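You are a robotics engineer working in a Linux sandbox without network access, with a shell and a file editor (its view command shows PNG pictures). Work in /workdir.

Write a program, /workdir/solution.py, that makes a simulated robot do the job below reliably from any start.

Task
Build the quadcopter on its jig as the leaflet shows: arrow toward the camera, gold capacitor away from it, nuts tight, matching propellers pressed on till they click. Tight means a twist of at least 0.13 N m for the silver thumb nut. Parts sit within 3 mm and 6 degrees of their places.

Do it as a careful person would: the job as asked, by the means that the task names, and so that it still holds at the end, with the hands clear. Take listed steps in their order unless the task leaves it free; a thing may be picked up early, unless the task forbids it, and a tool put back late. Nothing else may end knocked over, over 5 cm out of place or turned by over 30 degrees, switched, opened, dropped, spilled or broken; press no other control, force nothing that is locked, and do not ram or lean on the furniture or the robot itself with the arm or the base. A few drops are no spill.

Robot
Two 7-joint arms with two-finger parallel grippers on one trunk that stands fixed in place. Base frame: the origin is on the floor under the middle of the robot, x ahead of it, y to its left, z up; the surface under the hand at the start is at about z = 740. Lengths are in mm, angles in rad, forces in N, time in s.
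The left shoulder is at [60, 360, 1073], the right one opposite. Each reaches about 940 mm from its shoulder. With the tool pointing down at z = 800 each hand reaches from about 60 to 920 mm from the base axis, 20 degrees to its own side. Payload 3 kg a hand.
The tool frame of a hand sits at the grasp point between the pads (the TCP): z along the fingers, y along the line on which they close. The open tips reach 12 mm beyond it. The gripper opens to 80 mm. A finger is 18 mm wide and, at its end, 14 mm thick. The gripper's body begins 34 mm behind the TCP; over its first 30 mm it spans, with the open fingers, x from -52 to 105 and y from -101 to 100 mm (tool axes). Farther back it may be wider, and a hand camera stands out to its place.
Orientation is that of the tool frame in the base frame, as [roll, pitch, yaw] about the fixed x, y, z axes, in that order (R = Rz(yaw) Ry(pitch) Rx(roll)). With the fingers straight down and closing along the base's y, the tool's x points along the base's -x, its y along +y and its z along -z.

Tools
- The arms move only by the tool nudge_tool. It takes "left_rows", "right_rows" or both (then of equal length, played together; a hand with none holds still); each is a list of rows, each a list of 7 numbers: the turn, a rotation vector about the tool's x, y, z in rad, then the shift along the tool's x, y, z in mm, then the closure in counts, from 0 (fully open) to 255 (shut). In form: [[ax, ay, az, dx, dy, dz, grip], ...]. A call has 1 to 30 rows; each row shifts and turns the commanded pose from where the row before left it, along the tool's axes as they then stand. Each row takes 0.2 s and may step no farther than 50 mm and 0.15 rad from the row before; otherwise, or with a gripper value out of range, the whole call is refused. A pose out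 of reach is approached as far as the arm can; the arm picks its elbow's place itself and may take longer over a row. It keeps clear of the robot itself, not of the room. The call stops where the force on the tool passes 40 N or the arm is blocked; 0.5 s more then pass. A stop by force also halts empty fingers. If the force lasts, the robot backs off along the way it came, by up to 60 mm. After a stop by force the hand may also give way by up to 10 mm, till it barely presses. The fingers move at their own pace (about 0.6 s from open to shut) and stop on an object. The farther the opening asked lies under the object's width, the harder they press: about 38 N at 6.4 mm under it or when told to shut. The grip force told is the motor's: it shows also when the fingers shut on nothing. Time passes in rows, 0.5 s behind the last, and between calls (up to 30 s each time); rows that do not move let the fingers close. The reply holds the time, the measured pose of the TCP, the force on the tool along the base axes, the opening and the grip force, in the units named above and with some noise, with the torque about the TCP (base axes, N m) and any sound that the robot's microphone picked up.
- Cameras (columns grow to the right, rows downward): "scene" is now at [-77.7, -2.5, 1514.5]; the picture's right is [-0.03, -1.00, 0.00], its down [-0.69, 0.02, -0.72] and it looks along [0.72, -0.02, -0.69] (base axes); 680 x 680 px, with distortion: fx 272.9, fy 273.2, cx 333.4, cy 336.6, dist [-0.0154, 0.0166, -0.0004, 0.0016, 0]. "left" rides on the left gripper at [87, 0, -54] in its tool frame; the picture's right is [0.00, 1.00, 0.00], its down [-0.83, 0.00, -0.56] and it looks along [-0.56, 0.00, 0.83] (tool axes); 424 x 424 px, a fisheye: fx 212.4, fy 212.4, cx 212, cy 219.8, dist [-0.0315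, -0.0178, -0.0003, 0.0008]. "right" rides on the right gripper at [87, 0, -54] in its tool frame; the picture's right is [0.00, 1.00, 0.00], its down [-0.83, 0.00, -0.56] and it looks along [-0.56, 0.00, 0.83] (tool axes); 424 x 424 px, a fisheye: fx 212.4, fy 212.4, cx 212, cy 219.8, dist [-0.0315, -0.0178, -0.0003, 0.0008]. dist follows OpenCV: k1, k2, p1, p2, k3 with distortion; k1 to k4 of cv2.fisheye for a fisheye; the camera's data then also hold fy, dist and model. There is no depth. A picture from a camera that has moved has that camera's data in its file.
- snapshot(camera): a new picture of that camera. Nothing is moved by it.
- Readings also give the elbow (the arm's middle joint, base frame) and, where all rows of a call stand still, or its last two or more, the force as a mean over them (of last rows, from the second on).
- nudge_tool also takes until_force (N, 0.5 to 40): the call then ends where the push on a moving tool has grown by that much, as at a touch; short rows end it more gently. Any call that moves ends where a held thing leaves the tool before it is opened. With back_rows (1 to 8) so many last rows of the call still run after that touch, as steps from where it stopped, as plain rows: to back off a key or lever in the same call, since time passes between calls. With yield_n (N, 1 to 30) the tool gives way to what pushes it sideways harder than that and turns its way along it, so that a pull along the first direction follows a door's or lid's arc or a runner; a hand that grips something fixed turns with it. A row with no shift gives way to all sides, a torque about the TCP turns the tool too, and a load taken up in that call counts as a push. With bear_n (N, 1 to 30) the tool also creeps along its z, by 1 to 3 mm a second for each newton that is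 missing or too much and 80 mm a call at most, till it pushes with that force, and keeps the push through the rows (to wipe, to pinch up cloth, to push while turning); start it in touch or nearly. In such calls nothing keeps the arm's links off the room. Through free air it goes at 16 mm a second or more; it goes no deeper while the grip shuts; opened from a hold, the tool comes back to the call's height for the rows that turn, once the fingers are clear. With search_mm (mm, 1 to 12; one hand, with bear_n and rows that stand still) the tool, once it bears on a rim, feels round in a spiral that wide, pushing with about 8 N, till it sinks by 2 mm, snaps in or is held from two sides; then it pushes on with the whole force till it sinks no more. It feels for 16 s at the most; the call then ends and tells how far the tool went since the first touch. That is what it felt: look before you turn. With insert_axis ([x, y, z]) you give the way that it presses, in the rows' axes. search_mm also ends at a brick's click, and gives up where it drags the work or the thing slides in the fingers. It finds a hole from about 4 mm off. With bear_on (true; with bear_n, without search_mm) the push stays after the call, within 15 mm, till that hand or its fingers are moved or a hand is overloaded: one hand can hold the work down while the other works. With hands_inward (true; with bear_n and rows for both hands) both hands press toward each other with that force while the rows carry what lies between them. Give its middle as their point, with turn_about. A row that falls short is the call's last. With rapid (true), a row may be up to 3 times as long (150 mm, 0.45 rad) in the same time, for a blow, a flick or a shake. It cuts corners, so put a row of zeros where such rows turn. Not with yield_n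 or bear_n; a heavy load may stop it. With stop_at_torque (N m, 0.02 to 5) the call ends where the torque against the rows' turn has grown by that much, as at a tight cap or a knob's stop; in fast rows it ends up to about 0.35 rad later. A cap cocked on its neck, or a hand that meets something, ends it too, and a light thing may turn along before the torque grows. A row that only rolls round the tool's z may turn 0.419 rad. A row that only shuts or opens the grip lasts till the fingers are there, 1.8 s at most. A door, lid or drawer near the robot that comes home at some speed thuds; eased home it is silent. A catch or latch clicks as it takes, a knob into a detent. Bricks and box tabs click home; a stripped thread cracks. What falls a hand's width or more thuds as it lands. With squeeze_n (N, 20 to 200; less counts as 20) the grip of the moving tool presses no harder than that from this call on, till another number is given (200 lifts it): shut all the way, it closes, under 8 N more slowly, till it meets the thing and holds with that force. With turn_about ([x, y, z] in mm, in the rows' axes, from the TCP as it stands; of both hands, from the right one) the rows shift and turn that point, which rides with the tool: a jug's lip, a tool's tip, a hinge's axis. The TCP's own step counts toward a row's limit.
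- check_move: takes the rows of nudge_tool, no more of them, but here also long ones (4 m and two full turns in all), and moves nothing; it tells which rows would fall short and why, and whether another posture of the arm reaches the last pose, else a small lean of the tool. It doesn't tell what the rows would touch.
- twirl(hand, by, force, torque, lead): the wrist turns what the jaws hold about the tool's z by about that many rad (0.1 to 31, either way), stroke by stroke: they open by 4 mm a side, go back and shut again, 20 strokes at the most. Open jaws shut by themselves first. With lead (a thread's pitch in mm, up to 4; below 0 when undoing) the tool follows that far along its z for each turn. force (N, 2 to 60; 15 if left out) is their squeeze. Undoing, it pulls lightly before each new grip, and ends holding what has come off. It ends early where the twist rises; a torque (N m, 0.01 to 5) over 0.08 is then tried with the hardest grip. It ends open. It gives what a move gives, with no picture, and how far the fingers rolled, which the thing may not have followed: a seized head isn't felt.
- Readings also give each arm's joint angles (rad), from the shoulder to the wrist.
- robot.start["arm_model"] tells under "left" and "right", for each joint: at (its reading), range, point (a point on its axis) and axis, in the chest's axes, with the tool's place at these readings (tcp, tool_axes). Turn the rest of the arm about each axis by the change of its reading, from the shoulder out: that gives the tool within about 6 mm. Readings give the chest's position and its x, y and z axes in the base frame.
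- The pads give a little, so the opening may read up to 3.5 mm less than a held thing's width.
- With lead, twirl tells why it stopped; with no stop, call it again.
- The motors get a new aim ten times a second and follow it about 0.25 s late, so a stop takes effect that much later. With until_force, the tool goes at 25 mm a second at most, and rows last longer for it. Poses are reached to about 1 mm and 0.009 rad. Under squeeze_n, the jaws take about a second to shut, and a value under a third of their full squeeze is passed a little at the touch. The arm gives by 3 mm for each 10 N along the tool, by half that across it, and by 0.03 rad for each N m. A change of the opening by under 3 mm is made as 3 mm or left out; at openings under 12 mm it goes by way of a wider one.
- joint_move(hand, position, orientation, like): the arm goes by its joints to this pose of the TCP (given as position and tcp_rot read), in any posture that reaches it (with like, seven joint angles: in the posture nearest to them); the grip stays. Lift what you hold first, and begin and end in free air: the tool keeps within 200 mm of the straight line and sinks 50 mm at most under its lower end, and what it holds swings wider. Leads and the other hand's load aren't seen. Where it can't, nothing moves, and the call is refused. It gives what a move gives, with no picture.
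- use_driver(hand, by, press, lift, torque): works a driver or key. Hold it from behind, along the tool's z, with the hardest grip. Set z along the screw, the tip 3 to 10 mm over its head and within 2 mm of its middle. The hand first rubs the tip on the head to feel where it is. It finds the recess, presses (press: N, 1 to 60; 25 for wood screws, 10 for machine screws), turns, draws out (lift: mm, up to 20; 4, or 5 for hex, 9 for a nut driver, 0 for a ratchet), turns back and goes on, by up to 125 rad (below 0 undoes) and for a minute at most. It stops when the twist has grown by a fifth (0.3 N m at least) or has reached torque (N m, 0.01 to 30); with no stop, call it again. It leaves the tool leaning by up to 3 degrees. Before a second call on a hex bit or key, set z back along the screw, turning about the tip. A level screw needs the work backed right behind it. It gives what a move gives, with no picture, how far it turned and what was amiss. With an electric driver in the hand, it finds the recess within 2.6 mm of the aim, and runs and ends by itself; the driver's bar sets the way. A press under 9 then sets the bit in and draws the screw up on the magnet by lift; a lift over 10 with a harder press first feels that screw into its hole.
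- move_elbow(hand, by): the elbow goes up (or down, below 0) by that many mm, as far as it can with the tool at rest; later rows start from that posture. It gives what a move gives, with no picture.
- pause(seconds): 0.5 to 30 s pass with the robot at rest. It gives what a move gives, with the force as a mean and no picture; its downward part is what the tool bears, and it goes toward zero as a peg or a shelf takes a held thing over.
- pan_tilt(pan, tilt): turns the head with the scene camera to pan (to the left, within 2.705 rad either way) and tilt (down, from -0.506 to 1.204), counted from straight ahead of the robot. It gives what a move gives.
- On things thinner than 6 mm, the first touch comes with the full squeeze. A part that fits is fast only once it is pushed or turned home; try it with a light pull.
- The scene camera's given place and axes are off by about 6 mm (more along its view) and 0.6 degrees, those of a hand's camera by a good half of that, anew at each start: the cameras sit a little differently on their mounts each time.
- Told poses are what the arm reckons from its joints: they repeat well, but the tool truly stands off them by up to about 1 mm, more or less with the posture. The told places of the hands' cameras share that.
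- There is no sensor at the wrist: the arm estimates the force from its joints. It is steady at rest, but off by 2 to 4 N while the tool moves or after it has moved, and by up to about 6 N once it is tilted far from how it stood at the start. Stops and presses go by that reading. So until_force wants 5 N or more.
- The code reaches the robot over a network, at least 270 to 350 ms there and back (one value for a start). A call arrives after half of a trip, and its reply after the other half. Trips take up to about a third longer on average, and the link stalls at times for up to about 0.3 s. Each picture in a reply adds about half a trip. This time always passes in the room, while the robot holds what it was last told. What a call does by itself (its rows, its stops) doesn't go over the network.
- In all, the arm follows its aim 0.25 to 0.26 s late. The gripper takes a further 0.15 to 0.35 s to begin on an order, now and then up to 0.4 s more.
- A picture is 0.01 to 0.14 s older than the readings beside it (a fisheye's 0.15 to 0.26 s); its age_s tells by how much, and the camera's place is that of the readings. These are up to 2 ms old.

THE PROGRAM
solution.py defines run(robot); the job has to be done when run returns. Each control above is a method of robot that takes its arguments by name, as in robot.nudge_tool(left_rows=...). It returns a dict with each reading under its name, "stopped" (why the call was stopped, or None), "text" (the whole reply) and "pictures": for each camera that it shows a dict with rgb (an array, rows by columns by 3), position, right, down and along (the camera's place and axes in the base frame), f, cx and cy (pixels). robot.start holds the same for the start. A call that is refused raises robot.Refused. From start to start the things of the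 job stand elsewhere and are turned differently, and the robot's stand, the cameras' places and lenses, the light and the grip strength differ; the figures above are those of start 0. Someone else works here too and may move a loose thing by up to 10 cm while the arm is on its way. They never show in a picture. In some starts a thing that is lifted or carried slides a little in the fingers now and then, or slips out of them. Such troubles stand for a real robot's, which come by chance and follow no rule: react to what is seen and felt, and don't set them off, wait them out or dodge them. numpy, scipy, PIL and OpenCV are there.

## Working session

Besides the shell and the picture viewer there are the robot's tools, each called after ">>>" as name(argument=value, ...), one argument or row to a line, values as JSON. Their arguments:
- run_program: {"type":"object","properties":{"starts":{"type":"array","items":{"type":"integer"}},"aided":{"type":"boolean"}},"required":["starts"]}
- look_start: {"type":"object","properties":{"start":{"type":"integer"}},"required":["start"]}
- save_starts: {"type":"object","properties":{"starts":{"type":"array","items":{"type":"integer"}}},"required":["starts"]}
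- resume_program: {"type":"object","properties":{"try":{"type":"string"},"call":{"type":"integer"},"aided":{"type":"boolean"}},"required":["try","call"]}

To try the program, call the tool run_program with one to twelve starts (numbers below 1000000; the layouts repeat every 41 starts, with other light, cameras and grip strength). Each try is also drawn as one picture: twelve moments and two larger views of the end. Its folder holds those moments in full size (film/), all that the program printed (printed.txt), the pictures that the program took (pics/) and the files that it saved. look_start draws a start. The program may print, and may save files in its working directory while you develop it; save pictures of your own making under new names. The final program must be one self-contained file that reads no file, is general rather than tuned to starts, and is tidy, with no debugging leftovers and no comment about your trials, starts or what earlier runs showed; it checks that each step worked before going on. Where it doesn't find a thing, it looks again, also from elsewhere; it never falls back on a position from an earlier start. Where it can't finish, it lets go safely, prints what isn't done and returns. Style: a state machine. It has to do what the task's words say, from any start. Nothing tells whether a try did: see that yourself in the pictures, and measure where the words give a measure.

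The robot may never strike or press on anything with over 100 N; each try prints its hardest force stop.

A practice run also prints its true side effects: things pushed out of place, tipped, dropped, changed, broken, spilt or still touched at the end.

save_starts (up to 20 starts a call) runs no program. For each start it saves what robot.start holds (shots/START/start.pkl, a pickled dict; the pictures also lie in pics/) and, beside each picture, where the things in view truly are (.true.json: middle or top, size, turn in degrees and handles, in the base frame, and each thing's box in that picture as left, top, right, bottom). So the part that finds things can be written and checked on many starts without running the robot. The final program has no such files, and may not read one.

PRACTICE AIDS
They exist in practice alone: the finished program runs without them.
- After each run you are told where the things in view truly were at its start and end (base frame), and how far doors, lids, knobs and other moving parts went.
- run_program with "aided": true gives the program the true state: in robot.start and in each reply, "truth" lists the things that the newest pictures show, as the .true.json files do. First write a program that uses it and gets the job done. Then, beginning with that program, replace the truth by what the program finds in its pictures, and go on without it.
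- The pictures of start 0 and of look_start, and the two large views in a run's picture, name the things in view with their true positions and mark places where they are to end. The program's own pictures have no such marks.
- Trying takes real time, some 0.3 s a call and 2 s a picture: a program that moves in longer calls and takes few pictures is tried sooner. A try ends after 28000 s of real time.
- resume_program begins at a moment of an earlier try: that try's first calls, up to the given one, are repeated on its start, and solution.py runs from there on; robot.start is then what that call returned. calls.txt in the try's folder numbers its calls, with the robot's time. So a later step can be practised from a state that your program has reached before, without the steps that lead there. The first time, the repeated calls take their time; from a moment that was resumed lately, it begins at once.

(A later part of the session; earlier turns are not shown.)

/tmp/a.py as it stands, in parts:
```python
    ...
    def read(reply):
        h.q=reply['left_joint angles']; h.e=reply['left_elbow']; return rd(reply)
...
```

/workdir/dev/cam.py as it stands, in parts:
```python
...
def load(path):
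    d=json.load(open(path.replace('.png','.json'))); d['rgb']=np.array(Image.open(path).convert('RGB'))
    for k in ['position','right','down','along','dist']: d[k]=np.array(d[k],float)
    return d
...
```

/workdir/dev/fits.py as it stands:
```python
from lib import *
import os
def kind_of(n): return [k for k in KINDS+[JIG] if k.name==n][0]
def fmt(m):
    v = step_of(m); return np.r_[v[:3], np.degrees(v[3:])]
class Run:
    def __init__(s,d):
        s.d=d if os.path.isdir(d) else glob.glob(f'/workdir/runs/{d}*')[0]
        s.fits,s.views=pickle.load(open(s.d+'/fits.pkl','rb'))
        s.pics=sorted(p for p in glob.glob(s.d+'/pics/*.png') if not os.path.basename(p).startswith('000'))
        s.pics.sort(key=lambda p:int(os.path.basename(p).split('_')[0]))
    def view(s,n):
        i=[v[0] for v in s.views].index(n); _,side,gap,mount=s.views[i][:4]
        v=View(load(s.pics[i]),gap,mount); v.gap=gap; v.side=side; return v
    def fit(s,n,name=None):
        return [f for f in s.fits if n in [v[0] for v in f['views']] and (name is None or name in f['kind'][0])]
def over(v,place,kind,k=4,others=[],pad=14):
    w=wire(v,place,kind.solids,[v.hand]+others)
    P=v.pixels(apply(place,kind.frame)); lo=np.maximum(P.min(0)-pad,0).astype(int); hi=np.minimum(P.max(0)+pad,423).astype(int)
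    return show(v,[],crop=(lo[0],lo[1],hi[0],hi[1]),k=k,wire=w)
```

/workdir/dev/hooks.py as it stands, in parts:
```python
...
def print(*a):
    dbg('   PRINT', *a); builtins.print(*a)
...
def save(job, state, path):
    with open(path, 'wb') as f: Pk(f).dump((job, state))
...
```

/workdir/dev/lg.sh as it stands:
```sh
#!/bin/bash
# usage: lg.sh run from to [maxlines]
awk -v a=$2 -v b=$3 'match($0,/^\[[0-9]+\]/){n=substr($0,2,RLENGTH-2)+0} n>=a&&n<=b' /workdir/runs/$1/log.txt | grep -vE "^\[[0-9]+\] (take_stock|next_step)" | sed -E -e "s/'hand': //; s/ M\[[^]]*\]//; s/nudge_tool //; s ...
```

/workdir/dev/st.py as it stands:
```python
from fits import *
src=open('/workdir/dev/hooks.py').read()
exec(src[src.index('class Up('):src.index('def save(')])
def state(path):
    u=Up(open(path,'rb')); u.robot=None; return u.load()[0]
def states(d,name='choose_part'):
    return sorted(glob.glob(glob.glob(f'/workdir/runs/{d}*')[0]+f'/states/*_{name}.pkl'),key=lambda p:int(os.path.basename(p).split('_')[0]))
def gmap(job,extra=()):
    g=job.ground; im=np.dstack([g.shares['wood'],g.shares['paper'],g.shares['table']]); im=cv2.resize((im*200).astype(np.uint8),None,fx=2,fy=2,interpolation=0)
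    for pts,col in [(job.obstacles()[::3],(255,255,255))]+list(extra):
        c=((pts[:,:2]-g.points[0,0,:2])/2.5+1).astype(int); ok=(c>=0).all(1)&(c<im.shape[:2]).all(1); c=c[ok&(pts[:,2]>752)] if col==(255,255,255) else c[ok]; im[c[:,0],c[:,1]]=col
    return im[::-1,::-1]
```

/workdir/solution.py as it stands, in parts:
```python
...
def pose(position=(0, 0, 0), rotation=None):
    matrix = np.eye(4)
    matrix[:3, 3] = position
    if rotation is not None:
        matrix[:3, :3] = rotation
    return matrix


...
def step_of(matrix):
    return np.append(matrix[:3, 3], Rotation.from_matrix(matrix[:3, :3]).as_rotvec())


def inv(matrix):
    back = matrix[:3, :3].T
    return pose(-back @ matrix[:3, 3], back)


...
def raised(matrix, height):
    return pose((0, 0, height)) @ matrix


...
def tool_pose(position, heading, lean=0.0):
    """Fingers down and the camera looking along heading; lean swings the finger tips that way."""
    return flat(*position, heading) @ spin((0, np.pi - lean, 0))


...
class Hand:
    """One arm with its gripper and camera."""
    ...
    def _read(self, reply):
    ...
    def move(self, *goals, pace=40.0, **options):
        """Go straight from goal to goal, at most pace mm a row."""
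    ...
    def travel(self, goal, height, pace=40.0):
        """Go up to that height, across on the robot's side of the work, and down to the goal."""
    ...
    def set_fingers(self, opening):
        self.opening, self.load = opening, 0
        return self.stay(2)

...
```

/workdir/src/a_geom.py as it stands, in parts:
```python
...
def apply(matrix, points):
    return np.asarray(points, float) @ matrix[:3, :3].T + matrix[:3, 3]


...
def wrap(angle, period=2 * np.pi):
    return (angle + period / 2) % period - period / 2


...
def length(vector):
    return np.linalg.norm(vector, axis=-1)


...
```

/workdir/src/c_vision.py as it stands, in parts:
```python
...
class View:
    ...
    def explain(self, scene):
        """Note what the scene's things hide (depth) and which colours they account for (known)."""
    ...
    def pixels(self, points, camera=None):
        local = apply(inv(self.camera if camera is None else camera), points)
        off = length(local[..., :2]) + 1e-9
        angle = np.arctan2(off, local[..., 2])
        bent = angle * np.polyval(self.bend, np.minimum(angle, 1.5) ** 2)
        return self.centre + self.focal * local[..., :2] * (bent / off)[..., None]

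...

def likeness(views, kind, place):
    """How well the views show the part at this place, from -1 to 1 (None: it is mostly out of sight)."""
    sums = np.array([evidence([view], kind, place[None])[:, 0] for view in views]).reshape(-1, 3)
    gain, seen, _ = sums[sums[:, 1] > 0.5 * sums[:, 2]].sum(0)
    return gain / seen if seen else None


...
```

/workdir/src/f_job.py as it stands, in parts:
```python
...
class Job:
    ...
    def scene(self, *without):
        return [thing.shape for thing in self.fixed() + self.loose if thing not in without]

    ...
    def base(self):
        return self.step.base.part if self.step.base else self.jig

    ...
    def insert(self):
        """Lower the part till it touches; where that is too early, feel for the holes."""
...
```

```bash
cd /workdir && cat > dev/t_arms.py <<'E'
from st import *
import re
for d in sys.argv[1:]:
    R=Run(d); last={}
    marks=[(int(m.group(1)),m.group(2)) for m in re.finditer(r'^\[(\d+)\] (\w+ [^(]*)',open(R.d+'/log.txt').read(),re.M)]
    print('==',d)
    for n,side,gap,mount,truth in R.views:
        out=[]
        for t in truth or []:
            c=np.array(t['centre'])-(750,0,0)
            if 'motor arm' in t['name'] and abs(length(c[:2])-76)<5 and c[2]<782: key='a'
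            elif 'prop' in t['name'] and abs(length(c[:2])-125)<5 and 790<c[2]<800: key='p'
            elif 'plate' in t['name'] and length(c[:2])<5 and c[2]<808: key='plate'
            elif 'base' in t['name']: key='base'
            else: continue
            if key in 'ap': key+={(1,1):'FL',(1,-1):'FR',(-1,-1):'NR',(-1,1):'NL'}[tuple(np.sign(c[:2]).astype(int))]
            val=(int(wrap(t['yaw']-45,90)),) if key[0]=='a' else (int(c[0]),int(c[1])) if key[:2]!='pl' and key!='base' else (int(c[0]),int(c[1]),int(wrap(t['yaw'],90)))
            if last.get(key)!=val: out.append(f'{key}{val}'); last[key]=val
        if out: print(n,[m[1] for m in marks if m[0]<n][-1],*out)
E
cd dev; export OMP_NUM_THREADS=1; python3 t_arms.py 020_start53 020_start73 020_start54 | tr -d ',' | cut -c1-150
```

```text
== 020_start53
79 inspect far left motor arm  aFL(0)
116 inspect far right motor arm  aFR(-2)
139 inspect near right motor arm  aNR(0)
159 inspect near left motor arm  aNL(0)
201 inspect flight controller  aNL(-1)
220 inspect far left sleeve  aNL(0)
262 inspect near right sleeve  aNL(-1)
308 inspect top plate  plate(0 -1 0)
330 inspect far left nut  aFR(-1)
346 tighten far left nut  aNL(-2) aFR(0) aFL(1) plate(0 0 0)
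348 tighten far left nut  aFR(1) plate(1 0 0)
350 tighten far left nut  aFR(2) plate(0 0 0)
352 tighten far left nut  aNL(-3) aFR(1) aFL(0) plate(0 0 -1)
384 inspect far right nut  aNR(1) plate(0 1 0)
396 tighten far right nut  aNL(-2) plate(0 0 0)
398 tighten far right nut  aNR(0)
400 tighten far right nut  aNL(-3) aFR(0) plate(0 0 -1)
402 tighten far right nut  aNL(-2) aNR(1) aFR(1) aFL(1) plate(0 0 0)
406 tighten far right nut  aNL(-3) aNR(0) aFR(0) aFL(0) plate(0 0 -1)
432 inspect near right nut  aNL(-2) aFR(1) aFL(1) plate(0 0 0)
445 tighten near right nut  aFL(0)
449 tighten near right nut  aNL(-1) aFL(1) plate(0 1 0)
451 tighten near right nut  aNL(-2) aNR(-1) aFR(0) aFL(0) plate(0 0 -1)
477 inspect near left nut  aNR(0) aFR(1) plate(0 0 0)
494 tighten near left nut  aNL(-1) aFL(1) plate(0 1 0)
496 tighten near left nut  aNL(-2) aFL(0) plate(0 0 0)
498 tighten near left nut  aFR(0)
500 tighten near left nut  aNR(-1) plate(0 0 -1)
502 tighten near left nut  aNL(-3)
518 tighten far left nut  aNL(-2)
520 tighten far left nut  aNL(-3)
542 tighten far right nut  aNL(-2)
548 tighten far right nut  aNL(-3)
564 tighten near right nut  aNL(-2) aNR(0)
568 tighten near right nut  aNR(-1)
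592 tighten near left nut  aNL(-3)
647 inspect far right propeller  aNL(-2) aNR(0) aFR(1) plate(0 0 0) pFR(89 -88)
681 inspect near right propeller  aFL(1) pFR(89 -87) pNR(-88 -89)
717 inspect near left propeller  aFL(0) pNL(-86 90)
753 inspect far left propeller  plate(0 1 0) pNL(-85 91) pFL(88 88) pFR(89 -88) pNR(-89 -88)
== 020_start73
81 inspect far left motor arm  aFL(0)
101 inspect far right motor arm  aFR(-2)
121 inspect near right motor arm  aNR(0)
142 inspect near left motor arm  aNL(0)
278 inspect top plate  plate(1 0 0)
357 tighten far left nut  aFR(-1) plate(0 0 0)
359 tighten far left nut  aNR(1) aFR(0)
361 tighten far left nut  aNL(-1) aFL(-1) plate(0 0 -1)
363 tighten far left nut  aFR(-1)
399 tighten far right nut  aFR(0)
401 tighten far right nut  aFR(-1)
403 tighten far right nut  aNR(0)
405 tighten far right nut  aNL(0) aNR(1) aFL(0) plate(-1 0 0)
407 tighten far right nut  aNL(-1) aNR(0) aFR(-2) aFL(-1) plate(0 0 -1)
431 inspect near right nut  aFR(-1) aFL(0)
447 tighten near right nut  aNL(0) plate(0 0 0)
451 tighten near right nut  aNL(1) aNR(1) aFR(0) aFL(1) plate(0 0 1)
453 tighten near right nut  aNL(0) aNR(0) aFR(-1) aFL(0) plate(0 0 0)
455 tighten near right nut  aNL(-1) aFR(-2) aFL(-1) plate(0 0 -1)
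496 tighten near left nut  aNL(0) aFR(-1) aFL(0) plate(-1 0 0)
500 tighten near left nut  aNL(-1) aFR(-2) aFL(-1) plate(0 0 -1)
646 inspect far right propeller  pFR(86 -91)
682 inspect near right propeller  aFR(-1) pFR(86 -90) pNR(-89 -88)
712 inspect near left propeller  aFR(-2) pNL(-87 89)
751 inspect far left propeller  pNL(-87 90) pFL(90 86) pFR(86 -91)
== 020_start54
78 inspect far left motor arm  aFL(0)
100 inspect far right motor arm  aFR(0)
125 inspect near right motor arm  aNR(0)
147 inspect near left motor arm  aNL(0)
276 inspect top plate  plate(0 -1 0)
299 inspect far left nut  plate(0 0 0)
312 tighten far left nut  aFR(2) aFL(-1) plate(0 -1 0)
314 tighten far left nut  aFL(-2) plate(0 1 0)
316 tighten far left nut  aFL(-1) plate(1 0 0)
318 tighten far left nut  aNL(-1) aFR(1) aFL(-2) plate(0 0 -1)
320 tighten far left nut  aFR(2) plate(1 0 0)
345 inspect far right nut  plate(0 0 0)
359 tighten far right nut  aFR(1) plate(1 0 -1)
363 tighten far right nut  aNR(-1) plate(0 0 -1)
365 tighten far right nut  aNL(-2)
391 inspect near right nut  aNL(-1) aNR(0) aFR(2) plate(0 0 0)
400 tighten near right nut  plate(1 0 0)
402 tighten near right nut  aFL(-1)
404 tighten near right nut  aNL(0)
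406 tighten near right nut  aNL(-1) aFR(1) aFL(-2) plate(1 0 -1)
408 tighten near right nut  aNR(-1) plate(0 0 -1)
447 inspect near left nut  aNL(0) aNR(0) aFR(2) plate(0 0 0)
467 tighten near left nut  aFL(-1)
471 tighten near left nut  aNL(-1) aNR(-1) aFR(1) aFL(-2) plate(0 0 -1)
646 inspect far right propeller  pFR(89 -88)
686 inspect near right propeller  pNR(-90 -88)
719 inspect near left propeller  pNL(-87 89) pFR(89 -87)
756 inspect far left propeller  aNR(0) pFL(91 85) pNR(-89 -88)
```

```bash
cd /workdir && ls start0 start0/pics shots/0 shots/0/pics; python3 - <<'E'
import json,glob
for f in glob.glob('/workdir/shots/0/pics/*scene*.true.json'):
    d=json.load(open(f)); 
    print(type(d), len(d))
    for t in (d if isinstance(d,list) else d.items()): print(str(t)[:230])
E
```

```text
shots/0:
pics
start.pkl

shots/0/pics:
000_left.json
000_left.png
000_left.true.json
000_right.json
000_right.png
000_right.true.json
000_scene.json
000_scene.png
000_scene.true.json

start0:
pics

start0/pics:
000_left.json
000_left.png
000_right.json
000_right.png
000_scene.json
000_scene.png
<class 'dict'> 2
('time_s', 0.0)
('things', [{'name': 'orange motor arm', 'centre': [670.0, 366.0, 778.0], 'size': [126.0, 28.0, 33.0], 'yaw': -5.0, 'tilt': 0, 'foot_top_z': [762.0, 795.0], 'box': [227, 330, 242, 357]}, {'name': 'green motor arm', 'centre': [665.
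```

```bash
cd /workdir && python3 - <<'E'
from PIL import Image
a=Image.open('start0/pics/000_left.png').convert('RGB'); b=Image.open('start0/pics/000_right.png').convert('RGB'); c=Image.open('start0/pics/000_scene.png').convert('RGB')
print(a.size,c.size)
W=Image.new('RGB',(1400,1250)); W.paste(a.resize((700,700),Image.LANCZOS),(0,0)); W.paste(b.resize((700,700),Image.LANCZOS),(700,0)); W.paste(c.crop((200,230,480,340)).resize((1400,550),Image.LANCZOS),(0,700)); W.save('/tmp/m.png')
E
```

```text
(424, 424) (680, 680)
```

View /tmp/m.png

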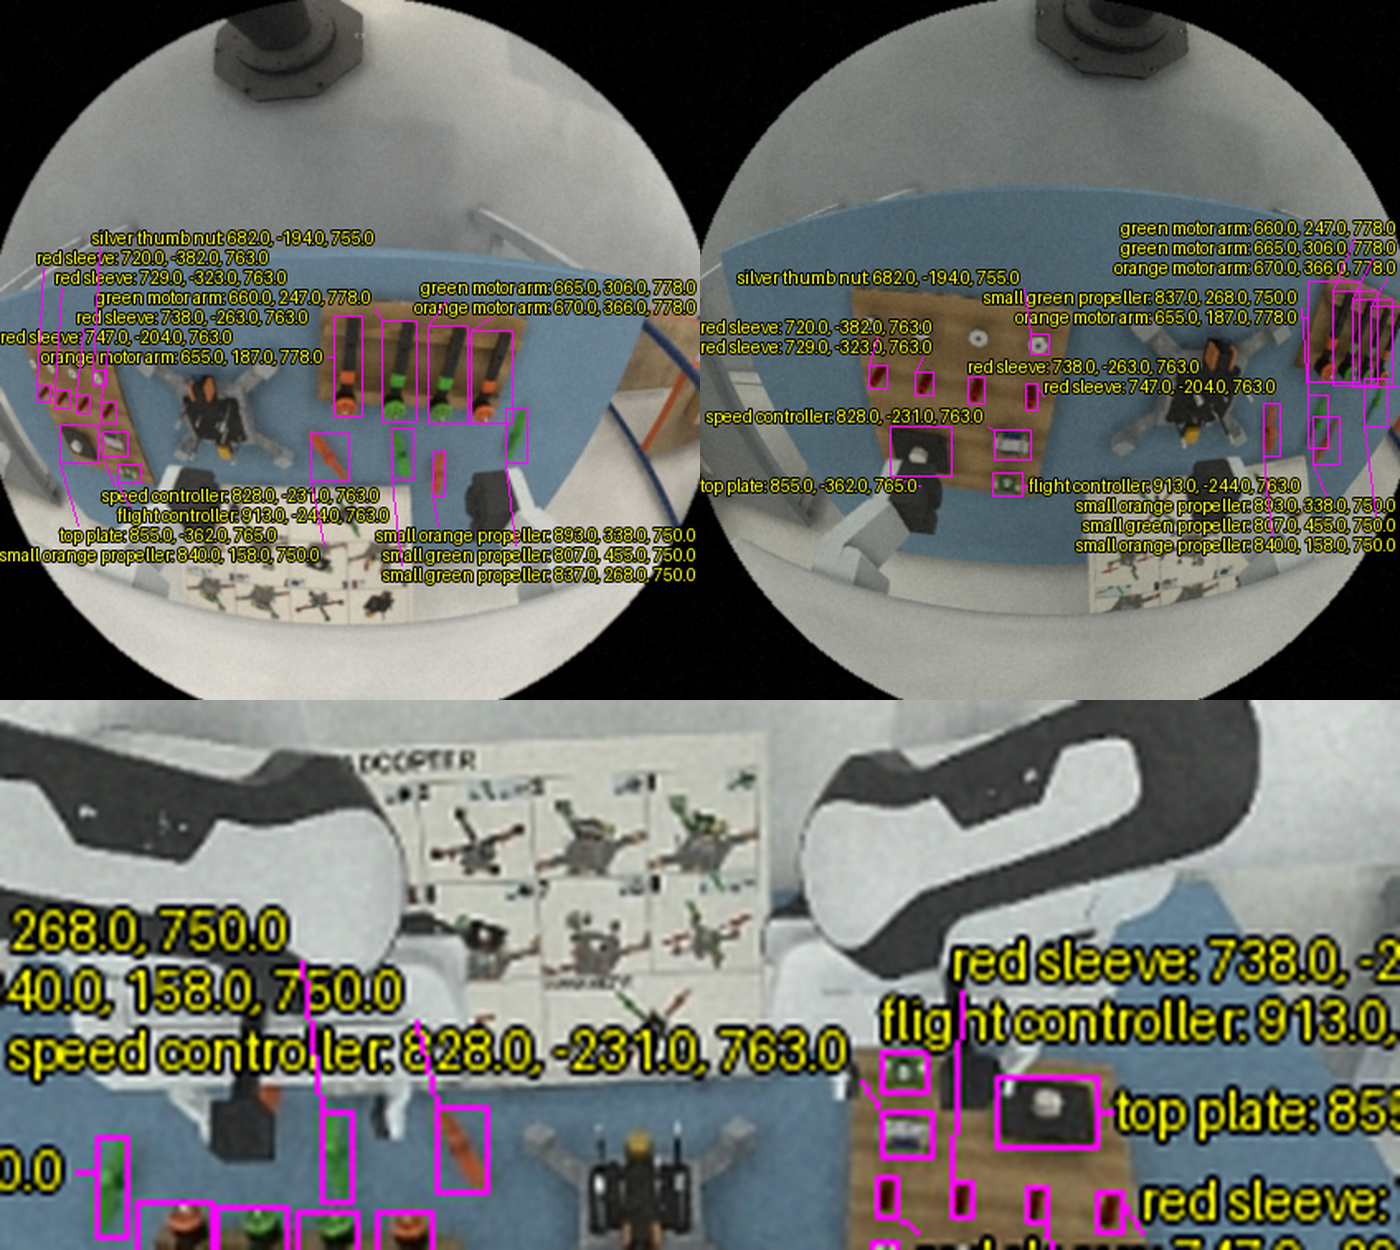

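```bash
cd /workdir && W=150 dev/lg.sh 020_start53 695 718 40; ls runs/020_start53/states | grep -E "^(70|71)"
```

```text
[697] align near left propeller
 refine ['orange propeller'] [703] d [-0.05 -0.34 -0.06 0.02 0.09 -0.18] at [661.8 88.91 799.24 -45.18] tilt 0 agreed 0.85
 refine ['orange propeller'] [703] d [-0.86 -0.24 -0.77 -0.1 1.56 0.07] at [661.29 89.56 798.54 -44.94] tilt 2 agreed 0.77
 refine ['orange propeller'] [703] d [-1.07 -0.28 2.07 -0.08 1.85 0.02] at [661.13 89.66 798.38 -44.99] tilt 2 agreed 0.80
 refine ['orange propeller'] [703] d [-1.16 -0.32 4.98 -0.04 1.94 -0.04] at [661.05 89.7 798.29 -45.05] tilt 2 agreed 0.78
 refine ['orange motor arm'] [699, 701, 703] d [-0.42 -1.34 0.39 0. -0. -0.93] at [663.23 89.29 762.38 133.9 ] tilt 0 agreed 0.87
 part vs seat [-0.47 -0.15 14.13 0.24 -0.03 -0.04] held [ 0.34 -0.3 0.29 0.18 0.07 0.38]
[706] insert near left propeller
 #707 {uf: 7.0} -> p[662.1, 90.9, 804.9] F[1.2, 1.8, 6.6] g16.2/33.6 {}
 part vs seat [ 0.02 0. 1.13 0.02 -0.03 -0.1 ] held [ 0.34 -0.3 0.29 0.18 0.07 0.38]
[707] press_home near left propeller
 #708 {} -> p[662.3, 90.9, 804.8] F[-1.2, 2.6, 12.0] g16.2/34.5 {}
 #709 {} -> p[662.4, 91.0, 804.7] F[-2.7, 1.5, 15.5] g16.2/34.0 {}
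 #710 {} -> p[662.6, 91.0, 804.6] F[-2.2, 1.8, 20.3] g16.2/33.9 {}
 #711 {} -> p[662.6, 91.1, 804.5] F[-3.8, 2.3, 24.5] g16.2/33.5 {}
 #712 {} -> p[662.5, 91.2, 803.2] F[-4.3, 3.2, 26.2] g16.2/33.8 {'heard': 'snap'}
 #713 {} -> p[662.5, 91.2, 803.2] F[-4.2, 2.9, 26.1] g16.2/34.0 {}
 #714 {} -> p[662.6, 91.2, 803.3] F[3.5, 2.0, 5.9] g16.2/33.9 {}
 part vs seat [ 0.26 0.66 -0.46 0.3 -0.37 -0.08] held [ 0.34 -0.3 0.29 0.18 0.07 0.38]
[714] let_go near left propeller
[716] inspect near left propeller
 refine ['orange propeller'] [717] d [-0.04 -0.47 -0.19 0.26 0. -0.08] at [663.59 89.59 786.19 133.82] tilt 0 agreed 0.86
[717] choose_part near left propeller
[717] choose_part far left propeller
 plan left grip [ 2.04 0.83 -17.02 3.07 -15.8 21.86] open 13 cost 8.3 twist -19 spare 68
[717] measure_part far left propeller
 refine ['green propeller'] [721, 723] d [-0.38 0.46 0.52 0. 0. 0.34] at [832.97 444.21 739.25 12.52] tilt 0 agreed 0.96
706_insert.pkl
707_press_home.pkl
716_inspect.pkl
717_choose_part.pkl
717_measure_part.pkl
```

```bash
cd /workdir && cat src/[a-d]*.py > solution.py && cat >> solution.py <<'E'
def run(robot):
    h=Hand(robot,'left'); h.opening=0
    t=np.array([-1,-1,0])/2**.5; p0=h.tool[:3,3].copy(); a0=h.aim.copy()
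    def tell(s):
        tr=robot.snapshot(camera='left')['truth']; out=[]
        for x in tr:
            c=np.array(x['centre'])-(750,0,0)
            if length(c[:2])<130 and ('arm' in x['name'] or 'plate' in x['name']): out.append(int(wrap(x['yaw']-45*('arm' in x['name']),90)))
            if length(c[:2])<130 and 'prop' in x['name']: out.append((int(c[0]),int(c[1]),int(c[2]),x['tilt']))
        print(s,'moved %.1f F_t %.1f'%((h.tool[:3,3]-p0)@t, h.force@t), h.force, out, h.heard)
    tell(0)
    for s in [1.5]*7+[-1.5]*11+[1.5]*6:
        h.aim=pose(s*t)@h.aim
        rows=[[*map(float,np.roll(step_of(inv(pose(-s*t)@h.aim)@h.aim),3)),255],[0]*6+[255],[0]*6+[255]]
        h._read(robot.nudge_tool(left_rows=rows)); tell(s)
E
```

```text
(no output)
```

>>> resume_program(
  try="020_start53",
  call=714,
  aided=true,
)

```text
start 53: the program ran to its end; ended at 2106 s after 49 calls; force stops 0; side effects: quad prop0 is still touched; picture: runs/022_start53/film.png
truly, at the start (base frame, mm): orange motor arm middle [679.0, 459.0, 778.0], turned 1.0 degrees; green motor arm middle [680.0, 399.0, 778.0], turned 1.0 degrees; orange motor arm middle [682.0, 279.0, 778.0], turned 1.0 degrees; green motor arm middle [681.0, 339.0, 778.0], turned 1.0 degrees; speed controller middle [773.0, -282.0, 763.0], turned -82.0 degrees; flight controller middle [858.0, -270.0, 763.0], turned -82.0 degrees; top plate middle [836.0, -400.0, 765.0], turned -82.0 degrees; red sleeve middle [688.0, -279.0, 763.0], turned -82.0 degrees; red sleeve middle [696.0, -338.0, 763.0], turned -82.0 degrees; red sleeve middle [704.0, -398.0, 763.0], turned -82.0 degrees; red sleeve middle [713.0, -457.0, 763.0], turned -82.0 degrees; small orange propeller middle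 [884.0, 340.0, 750.0], turned 14.0 degrees; small green propeller middle [833.0, 444.0, 750.0], turned 13.0 degrees; small orange propeller middle [882.0, 166.0, 750.0], turned -8.0 degrees; small green propeller middle [846.0, 260.0, 750.0], turned -32.0 degrees; silver thumb nut middle [623.0, -288.0, 755.0], turned -172.0 degrees
truly, at the end (base frame, mm): orange motor arm middle [697.0, 54.0, 779.0], turned 133.0 degrees; green motor arm middle [696.0, -54.0, 779.0], turned -135.0 degrees; orange motor arm middle [804.0, -53.0, 780.0], turned -44.0 degrees; green motor arm middle [803.0, 54.0, 779.0], turned 45.0 degrees; speed controller middle [753.0, 0.0, 774.0], turned -90.0 degrees; flight controller middle [749.0, 0.0, 783.0], turned -90.0 degrees; top plate middle [750.0, 0.0, 806.0], turned -90.0 degrees; red sleeve middle [782.0, -32.0, 784.0], turned -63.0 degrees; red sleeve middle [717.0, -33.0, 784.0], turned -70.0 degrees; red sleeve middle [718.0, 32.0, 784.0], turned -85.0 degrees; small orange propeller middle [664.0, 90.0, 797.0], turned -46.0 degrees; small green propeller middle [833.0, 444.0, 750.0], turned 13.0 degrees; small orange propeller middle [839.0, -87.0, 797.0], turned -45.0 degrees; small green propeller middle [661.0, -89.0, 797.0], turned 44.0 degrees; silver thumb nut middle [782.0, 32.0, 809.0], turned 170.0 degrees; silver thumb nut middle [782.0, -32.0, 809.0], turned 144.0 degrees
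 1, 1, 1, (-87, 89, 797, 0), (90, -87, 797, 0), (-88, -90, 797, 0)] 
1.5 moved 1.9 F_t -9.1 [6.7 6.1 5.5] [-1, 1, 2, 1, 1, (-88, 89, 797, 0), (90, -86, 797, 0), (-87, -90, 797, 0)] 
1.5 moved 2.5 F_t -11.7 [9.3 7.3 4.9] [-1, 1, 2, 1, 1, (-88, 88, 797, 0), (91, -85, 797, 0), (-87, -91, 797, 0)] 
1.5 moved 2.6 F_t -14.1 [12.8  7.1  4.1] [-1, 1, 2, 2, 1, (-88, 88, 797, 0), (91, -85, 797, 0), (-87, -91, 797, 0)] 
1.5 moved 2.8 F_t -17.1 [15.5  8.7  3.6] [-1, 1, 2, 2, 1, (-88, 88, 797, 0), (91, -85, 797, 0), (-87, -91, 797, 0)] 
-1.5 moved 2.8 F_t -12.5 [10.4  7.3  4.7] [-1, 1, 2, 2, 1, (-88, 88, 797, 0), (91, -85, 797, 0), (-87, -91, 797, 0)] 
-1.5 moved 2.8 F_t -11.6 [10.9  5.5  4.6] [-1, 1, 2, 2, 1, (-88, 88, 797, 0), (91, -85, 797, 0), (-87, -91, 797, 0)] 
-1.5 moved 2.5 F_t -7.5 [5.8 4.8 5.7] [-1, 1, 2, 1, 1, (-88, 88, 797, 0), (91, -85, 797, 0), (-87, -91, 797, 0)] 
-1.5 moved 2.5 F_t -6.2 [6.1 2.7 5.7] [-1, 1, 2, 1, 1, (-88, 88, 797, 0), (91, -85, 797, 0), (-87, -91, 797, 0)] 
-1.5 moved 2.3 F_t -2.3 [1.  2.2 6.6] [-1, 1, 2, 1, 1, (-88, 89, 797, 0), (91, -86, 797, 0), (-87, -90, 797, 0)] 
-1.5 moved 1.8 F_t -1.5 [1.7 0.4 6.2] [-1, 1, 2, 1, 1, (-88, 89, 797, 0), (90, -86, 797, 0), (-87, -90, 797, 0)] 
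-1.5 moved 0.9 F_t -0.5 [-0.3  1.   6.3] [-1, 1, 1, 1, 1, (-87, 89, 797, 0), (90, -86, 797, 0), (-87, -90, 797, 0)] 
-1.5 moved -0.3 F_t 1.4 [-1.9 -0.1  6.7] [-2, 0, 1, 1, 0, (-86, 90, 797, 0), (90, -87, 797, 0), (-88, -89, 797, 0)] 
-1.5 moved -0.6 F_t 3.7 [-4.3 -1.   7.2] [-2, 0, 1, 0, 0, (-86, 90, 797, 0), (89, -87, 797, 0), (-88, -89, 797, 0)] 
-1.5 moved -1.2 F_t 5.7 [-5.7 -2.4  7.7] [-2, 0, 1, 0, 0, (-85, 91, 797, 0), (89, -87, 797, 0), (-89, -88, 797, 0)] 
-1.5 moved -1.6 F_t 6.0 [-6.  -2.5  7.8] [-2, 0, 0, 0, 0, (-85, 91, 797, 0), (88, -88, 797, 0), (-89, -88, 797, 0)] 
1.5 moved -1.8 F_t 3.5 [-3.9 -1.1  7.5] [-2, 0, 0, 0, -1, (-85, 91, 797, 0), (88, -88, 797, 0), (-89, -88, 797, 0)] 
1.5 moved -1.8 F_t 1.3 [-1.9  0.1  6.8] [-2, -1, 0, 0, -1, (-85, 91, 797, 0), (88, -88, 797, 0), (-89, -88, 797, 0)] 
1.5 moved -1.7 F_t -0.9 [0.2 1.1 6.3] [-2, -1, 0, 0, -1, (-85, 91, 797, 0), (88, -88, 797, 0), (-89, -88, 797, 0)] 
1.5 moved -1.5 F_t -3.1 [2.2 2.2 5.7] [-2, 0, 0, 0, -1, (-85, 91, 797, 0), (88, -88, 797, 0), (-89, -88, 797, 0)] 
1.5 moved -0.2 F_t -4.0 [3.  2.6 5.3] [-2, 0, 1, 0, 0, (-86, 90, 797, 0), (89, -88, 797, 0), (-89, -89, 797, 0)] 
1.5 moved 0.5 F_t -4.7 [3.1 3.5 5.8] [-2, 0, 1, 0, 0, (-86, 90, 797, 0), (89, -88, 797, 0), (-89, -89, 797, 0)]
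```

```bash
cd /workdir && W=150 dev/lg.sh 020_start53 300 312 14; cat src/[a-d]*.py > solution.py && cat >> solution.py <<'E'
def run(robot):
    r=Hand(robot,'right'); h=Hand(robot,'left')
    for x in (r,h):
        if x.tool[2,3]<950: x.opening=x.gap; x.travel(tool_pose((600,600*x.sign,1000),0),900)
    for (px,py,hd) in ((661.75,88.25,-np.pi/4),(838.25,88.25,np.pi/4)):
        h.opening=45; g=tool_pose((px,py,783),hd)
        h.travel(raised(g,30),900); h.move(g,pace=3,until_force=7); h.set_fingers(0)
        t=h.tool[:3,1]*(1,1,0); p0=h.tool[:3,3].copy()
        def tell(s):
            tr=robot.snapshot(camera='left')['truth']; out=[]
            for x in tr:
                c=np.array(x['centre'])-(750,0,0)
                if length(c[:2])<130 and ('arm' in x['name'] or 'plate' in x['name']): out.append(int(wrap(x['yaw']-45*('arm' in x['name']),90)))
            print('%.1f F%.0f'%((h.tool[:3,3]-p0)@t, h.force@t), *out,end=' | ')
        tell(0)
        for s in [3]*4+[-3]*8+[3]*4:
            h._read(robot.nudge_tool(left_rows=[[0,0,0,0,s,0,255],[0]*6+[255],[0]*6+[255]])); tell(s)
        h.set_fingers(45); h.move(raised(h.aim,50)); print()
E
```

```text
[304] insert top plate
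 #305 {uf: 7.0} -> p[747.4, -1.1, 814.9] F[0.5, 4.3, 1.9] g22.1/33.8 {}
 part vs seat [-0.26 0.44 -0.13 -0.1 0.27 -0.01] held [-0.47 0.02 0.18 -0.19 0.15 -0.47]
[305] let_go top plate
[307] inspect top plate
 refine ['top plate'] [308] d [-0.36 -0.2 -0.44 -0.19 0.26 0.12] at [748.26 -1.74 797.05 0.05] tilt 0 agreed 0.98
[308] choose_part top plate
[308] choose_part far left nut
 plan right grip [ 1.66 0. -19.11 0. -12. 0. ] open 13 cost 4.1 twist 3 spare 266
[308] measure_part far left nut
 refine ['thumb nut'] [311, 313] d [0.13 0.05 0.46 0. 0. 0.58] at [ 622. -288.78 746.04 50.87] tilt 0 agreed 1.00
```

>>> resume_program(
  try="020_start53",
  call=308,
  aided=true,
)

```text
start 53: the program ran to its end; ended at 729 s after 84 calls; force stops 0; side effects: none; picture: runs/023_start53/film.png
truly, at the start (base frame, mm): orange motor arm middle [679.0, 459.0, 778.0], turned 1.0 degrees; green motor arm middle [680.0, 399.0, 778.0], turned 1.0 degrees; orange motor arm middle [682.0, 279.0, 778.0], turned 1.0 degrees; green motor arm middle [681.0, 339.0, 778.0], turned 1.0 degrees; speed controller middle [773.0, -282.0, 763.0], turned -82.0 degrees; flight controller middle [858.0, -270.0, 763.0], turned -82.0 degrees; top plate middle [836.0, -400.0, 765.0], turned -82.0 degrees; red sleeve middle [688.0, -279.0, 763.0], turned -82.0 degrees; red sleeve middle [696.0, -338.0, 763.0], turned -82.0 degrees; red sleeve middle [704.0, -398.0, 763.0], turned -82.0 degrees; red sleeve middle [713.0, -457.0, 763.0], turned -82.0 degrees; small orange propeller middle [884.0, 340.0, 750.0], turned 14.0 degrees; small green propeller middle [833.0, 444.0, 750.0], turned 13.0 degrees; small orange propeller middle [882.0, 166.0, 750.0], turned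 -8.0 degrees; small green propeller middle [846.0, 260.0, 750.0], turned -32.0 degrees; silver thumb nut middle [623.0, -288.0, 755.0], turned -172.0 degrees
truly, at the end (base frame, mm): orange motor arm middle [696.0, 52.0, 779.0], turned 137.0 degrees; green motor arm middle [696.0, -54.0, 779.0], turned -135.0 degrees; orange motor arm middle [804.0, -54.0, 779.0], turned -46.0 degrees; green motor arm middle [804.0, 54.0, 779.0], turned 45.0 degrees; speed controller middle [754.0, 0.0, 774.0], turned -90.0 degrees; flight controller middle [751.0, 0.0, 783.0], turned -90.0 degrees; top plate middle [750.0, 0.0, 806.0], turned -90.0 degrees; red sleeve middle [783.0, -32.0, 784.0], turned -63.0 degrees; red sleeve middle [718.0, -32.0, 784.0], turned -69.0 degrees; red sleeve middle [718.0, 32.0, 784.0], turned -82.0 degrees; small orange propeller middle [884.0, 340.0, 750.0], turned 14.0 degrees; small green propeller middle [833.0, 444.0, 750.0], turned 13.0 degrees; small orange propeller middle [882.0, 166.0, 750.0], turned -8.0 degrees; small green propeller middle [846.0, 260.0, 750.0], turned -32.0 degrees; silver thumb nut middle [623.0, -289.0, 755.0], turned -172.0 degrees; silver thumb nut middle [632.0, -348.0, 755.0], turned -172.0 degrees
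0.0 F2 0 0 -2 0 0 | 2.3 F-1 -1 0 -2 0 -1 | 3.7 F-4 -2 0 -2 0 -1 | 5.8 F-6 -3 1 -2 0 -1 | 6.9 F-9 -4 1 -2 0 -1 | 6.4 F-5 -4 1 -2 0 -1 | 5.7 F-1 -3 1 -2 0 -1 | 3.9 F3 -3 0 -1 0 -1 | 2.1 F6 -2 0 -1 0 0 | -0.5 F6 0 0 -1 0 0 | -2.4 F7 1 0 -1 0 0 | -5.3 F8 3 0 -1 0 0 | -7.3 F11 4 0 -1 0 1 | -6.6 F6 3 0 -1 0 1 | -5.9 F2 3 0 -1 0 1 | -4.4 F1 3 0 -1 0 0 | -3.0 F-3 2 0 -1 0 0 | 
0.0 F-1 2 0 -1 0 0 | 3.3 F-1 2 0 -1 0 0 | 5.2 F-2 2 0 -1 0 0 | 9.1 F-2 2 0 -1 0 0 | 12.2 F-1 2 0 -1 0 0 | 9.5 F-1 2 0 -1 0 0 | 6.3 F-1 2 0 -1 0 0 | 3.0 F-1 2 0 -1 0 0 | 0.4 F0 2 0 -1 0 0 | -0.6 F-0 2 0 -1 0 0 | -0.6 F-0 2 0 -1 0 0 | -1.5 F-1 2 0 -1 0 0 | -2.6 F-1 2 0 -1 0 0 | -2.1 F-1 2 0 -1 0 0 | 1.8 F-1 2 0 -1 0 0 | 4.5 F-1 2 0 -1 0 0 | 7.6 F-1 2 0 -1 0 0 |
```

```bash
cd /workdir/dev && export OMP_NUM_THREADS=1 && cat > t_seat.py <<'E'
from st import *
import collections
res=collections.defaultdict(list)
for d in sys.argv[1:]:
    R=Run(d)
    for p in states(d,'inspect'):
        n=int(os.path.basename(p).split('_')[0]); job=state(p)
        if n+1 not in [v[0] for v in R.views]: continue
        v=R.view(n+1); f=R.fit(n+1)[0]; th=job.thing
        raw=likeness([v],th.kind,f['out'])
        v.explain(job.scene())
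        lk=likeness([v],th.kind,f['out'])
        # an empty seat of the same kind
        neg=[likeness([v],s.kind,(s.base.part if s.base else job.jig).place@s.seat) for s in job.steps if not s.part and s is not job.step and s.kind is th.kind and (not s.base or s.base.part)]
        res[th.kind.name.replace('green ','').replace('orange ','')].append((f['agreed'],lk if lk is not None else np.nan,max([x for x in neg if x is not None],default=np.nan)))
for k,r in res.items():
    r=np.array(r); print(k,len(r),'agreed',np.sort(r[:,0])[:5],'likeness',np.sort(r[:,1])[:5],'nan',np.isnan(r[:,1]).sum(),'neg',-np.sort(-r[:,2])[:3])
E
python3 t_seat.py 020_start53 020_start54 020_start57 020_start62 020_start73 020_start75
```

```text
motor arm 24 agreed [0.62 0.69 0.71 0.73 0.73] likeness [0.18 0.19 0.2  0.22 0.23] nan 0 neg [nan nan nan]
speed controller 6 agreed [0.58 0.61 0.62 0.63 0.68] likeness [0.19 0.21 0.22 0.26 0.26] nan 0 neg [nan nan nan]
flight controller 6 agreed [0.74 0.78 0.82 0.84 0.85] likeness [0.24 0.28 0.3  0.31 0.31] nan 0 neg [nan nan nan]
red sleeve 23 agreed [0.19 0.21 0.37 0.4  0.41] likeness [-0.01  0.02  0.04  0.06  0.06] nan 0 neg [-0.9  -0.91 -0.91]
top plate 4 agreed [0.97 0.98 0.98 0.98] likeness [0.4  0.4  0.43 0.5 ] nan 0 neg [nan nan nan]
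thumb nut 48 agreed [0.89 0.89 0.91 0.93 0.93] likeness [0.47 0.5  0.51 0.51 0.51] nan 0 neg [-0. -0. -0.]
propeller 13 agreed [0.59 0.73 0.75 0.79 0.8 ] likeness [0.42 0.48 0.55 0.56 0.58] nan 0 neg [-0.83   nan   nan]
```

```bash
cd /workdir/dev && export OMP_NUM_THREADS=1 && cat > /tmp/a.py <<'E'
import sys; sys.path.insert(0,'/workdir/dev')
from st import *
for d,n in (('020_start57',310),('020_start75',265)):
    R=Run(d); v=R.view(n); f=R.fit(n)[0]
    for z in (5,15,25):
        c=v.pixels(apply(f['out'],(0,0,z))); 
        row=v.tints[int(c[1]),int(c[0])-14:int(c[0])+15:2]
        print(d,z); print(row.T)
E
python3 /tmp/a.py; grep -n "red sleeve" ../runs/020_start57/log.txt | tail -22 | cut -c1-150
```

```text
020_start57 5
[[-1.86 -1.82 -1.77 -1.58 -1.65 -1.58 -1.55 -1.6  -1.7  -1.74 -1.62 -1.39 -1.48 -1.96 -2.07]
 [ 0.01  0.01  0.05  0.13  0.28  0.36  0.39  0.4   0.4   0.38  0.32  0.2   0.11  0.05  0.02]
 [ 0.02  0.02  0.04  0.07  0.14  0.19  0.2   0.19  0.2   0.19  0.15  0.08  0.04  0.02  0.01]]
020_start57 15
[[-1.87 -1.86 -1.86 -1.8  -1.72 -1.61 -1.56 -1.62 -1.71 -1.72 -1.63 -1.35 -1.22 -1.59 -1.86]
 [ 0.02  0.02  0.06  0.18  0.33  0.39  0.41  0.41  0.41  0.4   0.37  0.24  0.13  0.06  0.02]
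 [ 0.03  0.03  0.05  0.1   0.16  0.2   0.21  0.21  0.21  0.2   0.17  0.1   0.05  0.02  0.01]]
020_start57 25
[[-1.31 -1.45 -1.51 -1.56 -1.52 -1.37 -1.38 -1.41 -1.41 -1.39 -1.31 -1.27 -1.2  -1.38 -1.69]
 [-0.02 -0.05 -0.02  0.19  0.4   0.45  0.47  0.46  0.44  0.45  0.45  0.4   0.26  0.13  0.05]
 [-0.06 -0.15 -0.17  0.    0.2   0.24  0.25  0.24  0.23  0.24  0.23  0.2   0.11  0.05  0.02]]
020_start75 5
[[-1.5  -1.9  -1.82 -1.54 -1.28 -1.63 -1.84 -1.78 -1.67 -1.58 -1.52 -1.58 -1.59 -1.71 -1.74]
 [ 0.    0.02  0.02  0.05  0.11  0.23  0.32  0.34  0.36  0.35  0.33  0.29  0.16  0.05  0.02]
 [ 0.    0.01  0.01  0.03  0.05  0.1   0.15  0.17  0.17  0.17  0.16  0.15  0.08  0.03  0.02]]
020_start75 15
[[-1.75 -1.69 -1.67 -1.44 -1.28 -1.68 -1.87 -1.8  -1.68 -1.6  -1.57 -1.6  -1.69 -1.81 -1.84]
 [ 0.01  0.01  0.02  0.06  0.13  0.27  0.34  0.36  0.36  0.38  0.38  0.34  0.23  0.09  0.02]
 [ 0.    0.01  0.01  0.02  0.05  0.12  0.17  0.18  0.18  0.19  0.19  0.19  0.15  0.07  0.02]]
020_start75 25
[[-1.69 -1.66 -1.61 -1.27 -1.19 -1.29 -1.3  -1.31 -1.37 -1.33 -1.3  -1.33 -1.36 -1.38 -1.6 ]
 [ 0.02  0.01  0.02  0.11  0.26  0.4   0.44  0.43  0.45  0.44  0.45  0.45  0.34  0.12 -0.02]
 [ 0.01  0.01  0.01  0.05  0.12  0.21  0.23  0.23  0.23  0.23  0.24  0.24  0.16 -0.01 -0.14]]
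374:   refine ['red sleeve'] [259] d [ 0.71  0.03 -0.09  0.01 -0.54 -0.02] at [781.62 -31.48 815.24 -14.97] tilt 1 agreed 0.62
375:   refine ['red sleeve'] [259] d [ 2.89  0.05  1.12  0.04 -4.86 -0.  ] at [783.73 -32.02 813.45 -14.94] tilt 5 agreed 0.73
376:   refine ['red sleeve'] [259] d [ 3.17  0.05  3.87 -0.07 -4.69  0.01] at [784.01 -32.09 813.2  -14.92] tilt 5 agreed 0.79
389:   refine ['red sleeve'] [266] d [-0.16 -0.57  0.21  0.29 -0.06  0.03] at [781.49 -31.47 768.67  -0.02] tilt 0 agreed 0.54
401:   refine ['red sleeve'] [271, 273] d [ 0.63  0.67  1.2  -0.    0.    0.31] at [ 661.73 -368.49  746.25  130.78] tilt 0 agreed 0.94
413:   refine ['red sleeve'] [281] d [ 0.43 -0.3   0.6  -0.47  0.02 -0.02] at [717.73 -32.12 817.39  14.89] tilt 0 agreed 0.83
414:   refine ['red sleeve'] [281] d [ 0.56 -0.23  0.74 -0.38 -0.34 -0.02] at [717.84 -32.03 817.53  14.88] tilt 1 agreed 0.79
415:   refine ['red sleeve'] [281] d [ 0.84 -0.31  3.46 -0.1  -0.45 -0.03] at [718.12 -32.04 817.26  14.88] tilt 1 agreed 0.53
416:   refine ['red sleeve'] [281] d [ 0.82 -0.37  1.72 -0.15 -0.94 -0.04] at [718.13 -32.1  812.52  14.87] tilt 1 agreed 0.21
428:   refine ['red sleeve'] [287] d [-0.14  0.41 -0.5  -0.26 -0.1  -0.  ] at [717.5  -31.11 767.73  -0.06] tilt 0 agreed 0.44
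440:   refine ['red sleeve'] [292, 294] d [ 0.6   0.1   0.14 -0.    0.    0.86] at [ 661.9  -428.44  746.38  114.03] tilt 0 agreed 0.92
454:   refine ['red sleeve'] [304] d [0.48 0.16 0.73 0.03 0.07 0.01] at [717.64  32.68 817.05 -15.07] tilt 0 agreed 0.92
455:   refine ['red sleeve'] [304] d [ 0.62  0.13  0.87 -0.06 -0.14  0.02] at [717.76  32.61 817.19 -15.06] tilt 0 agreed 0.92
456:   refine ['red sleeve'] [304] d [ 2.25 -0.02  2.79 -0.   -3.58 -0.  ] at [719.3   32.04 816.11 -15.09] tilt 4 agreed 0.26
457:   refine ['red sleeve'] [304] d [ 0.3   0.19  2.11  0.08 -0.07  0.01] at [717.47  32.75 812.43 -15.08] tilt 0 agreed 0.21
469:   refine ['red sleeve'] [310] d [ 0.02  0.24 -0.67 -0.22  0.03  0.  ] at [717.83  32.98 767.05  -0.06] tilt 0 agreed 0.19
618:   refine ['red sleeve'] [510] d [ 0.49 -0.03  0.02  0.69 -1.75 -0.23] at [652.63 668.97 743.37  75.05] tilt 55 agreed 0.25
728:   refine ['red sleeve'] [661] d [ 0.06 -0.51  0.02  1.05 -1.01 -0.23] at [659.87 669.11 743.23  77.74] tilt 55 agreed 0.20
729:   refine ['red sleeve'] [661] d [ 0.81  1.47 -0.02  2.12 -2.99  0.06] at [648.32 643.3  763.47  11.7 ] tilt 126 agreed 0.33
829:   refine ['red sleeve'] [801] d [-1.34 -0.49 -0.05 -0.63  1.2   0.26] at [652.55 627.76 778.72  66.75] tilt 127 agreed 0.25
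830:   refine ['red sleeve'] [801] d [ 0.66 -1.06  0.05 -0.14 -2.51 -0.15] at [712.43 666.51 744.76  79.04] tilt 56 agreed 0.35
831:   refine ['red sleeve'] [801] d [ 0.36  1.8  -0.02  3.17 -2.09  0.04] at [694.93 640.67 766.    -2.85] tilt 123 agreed 0.25
```

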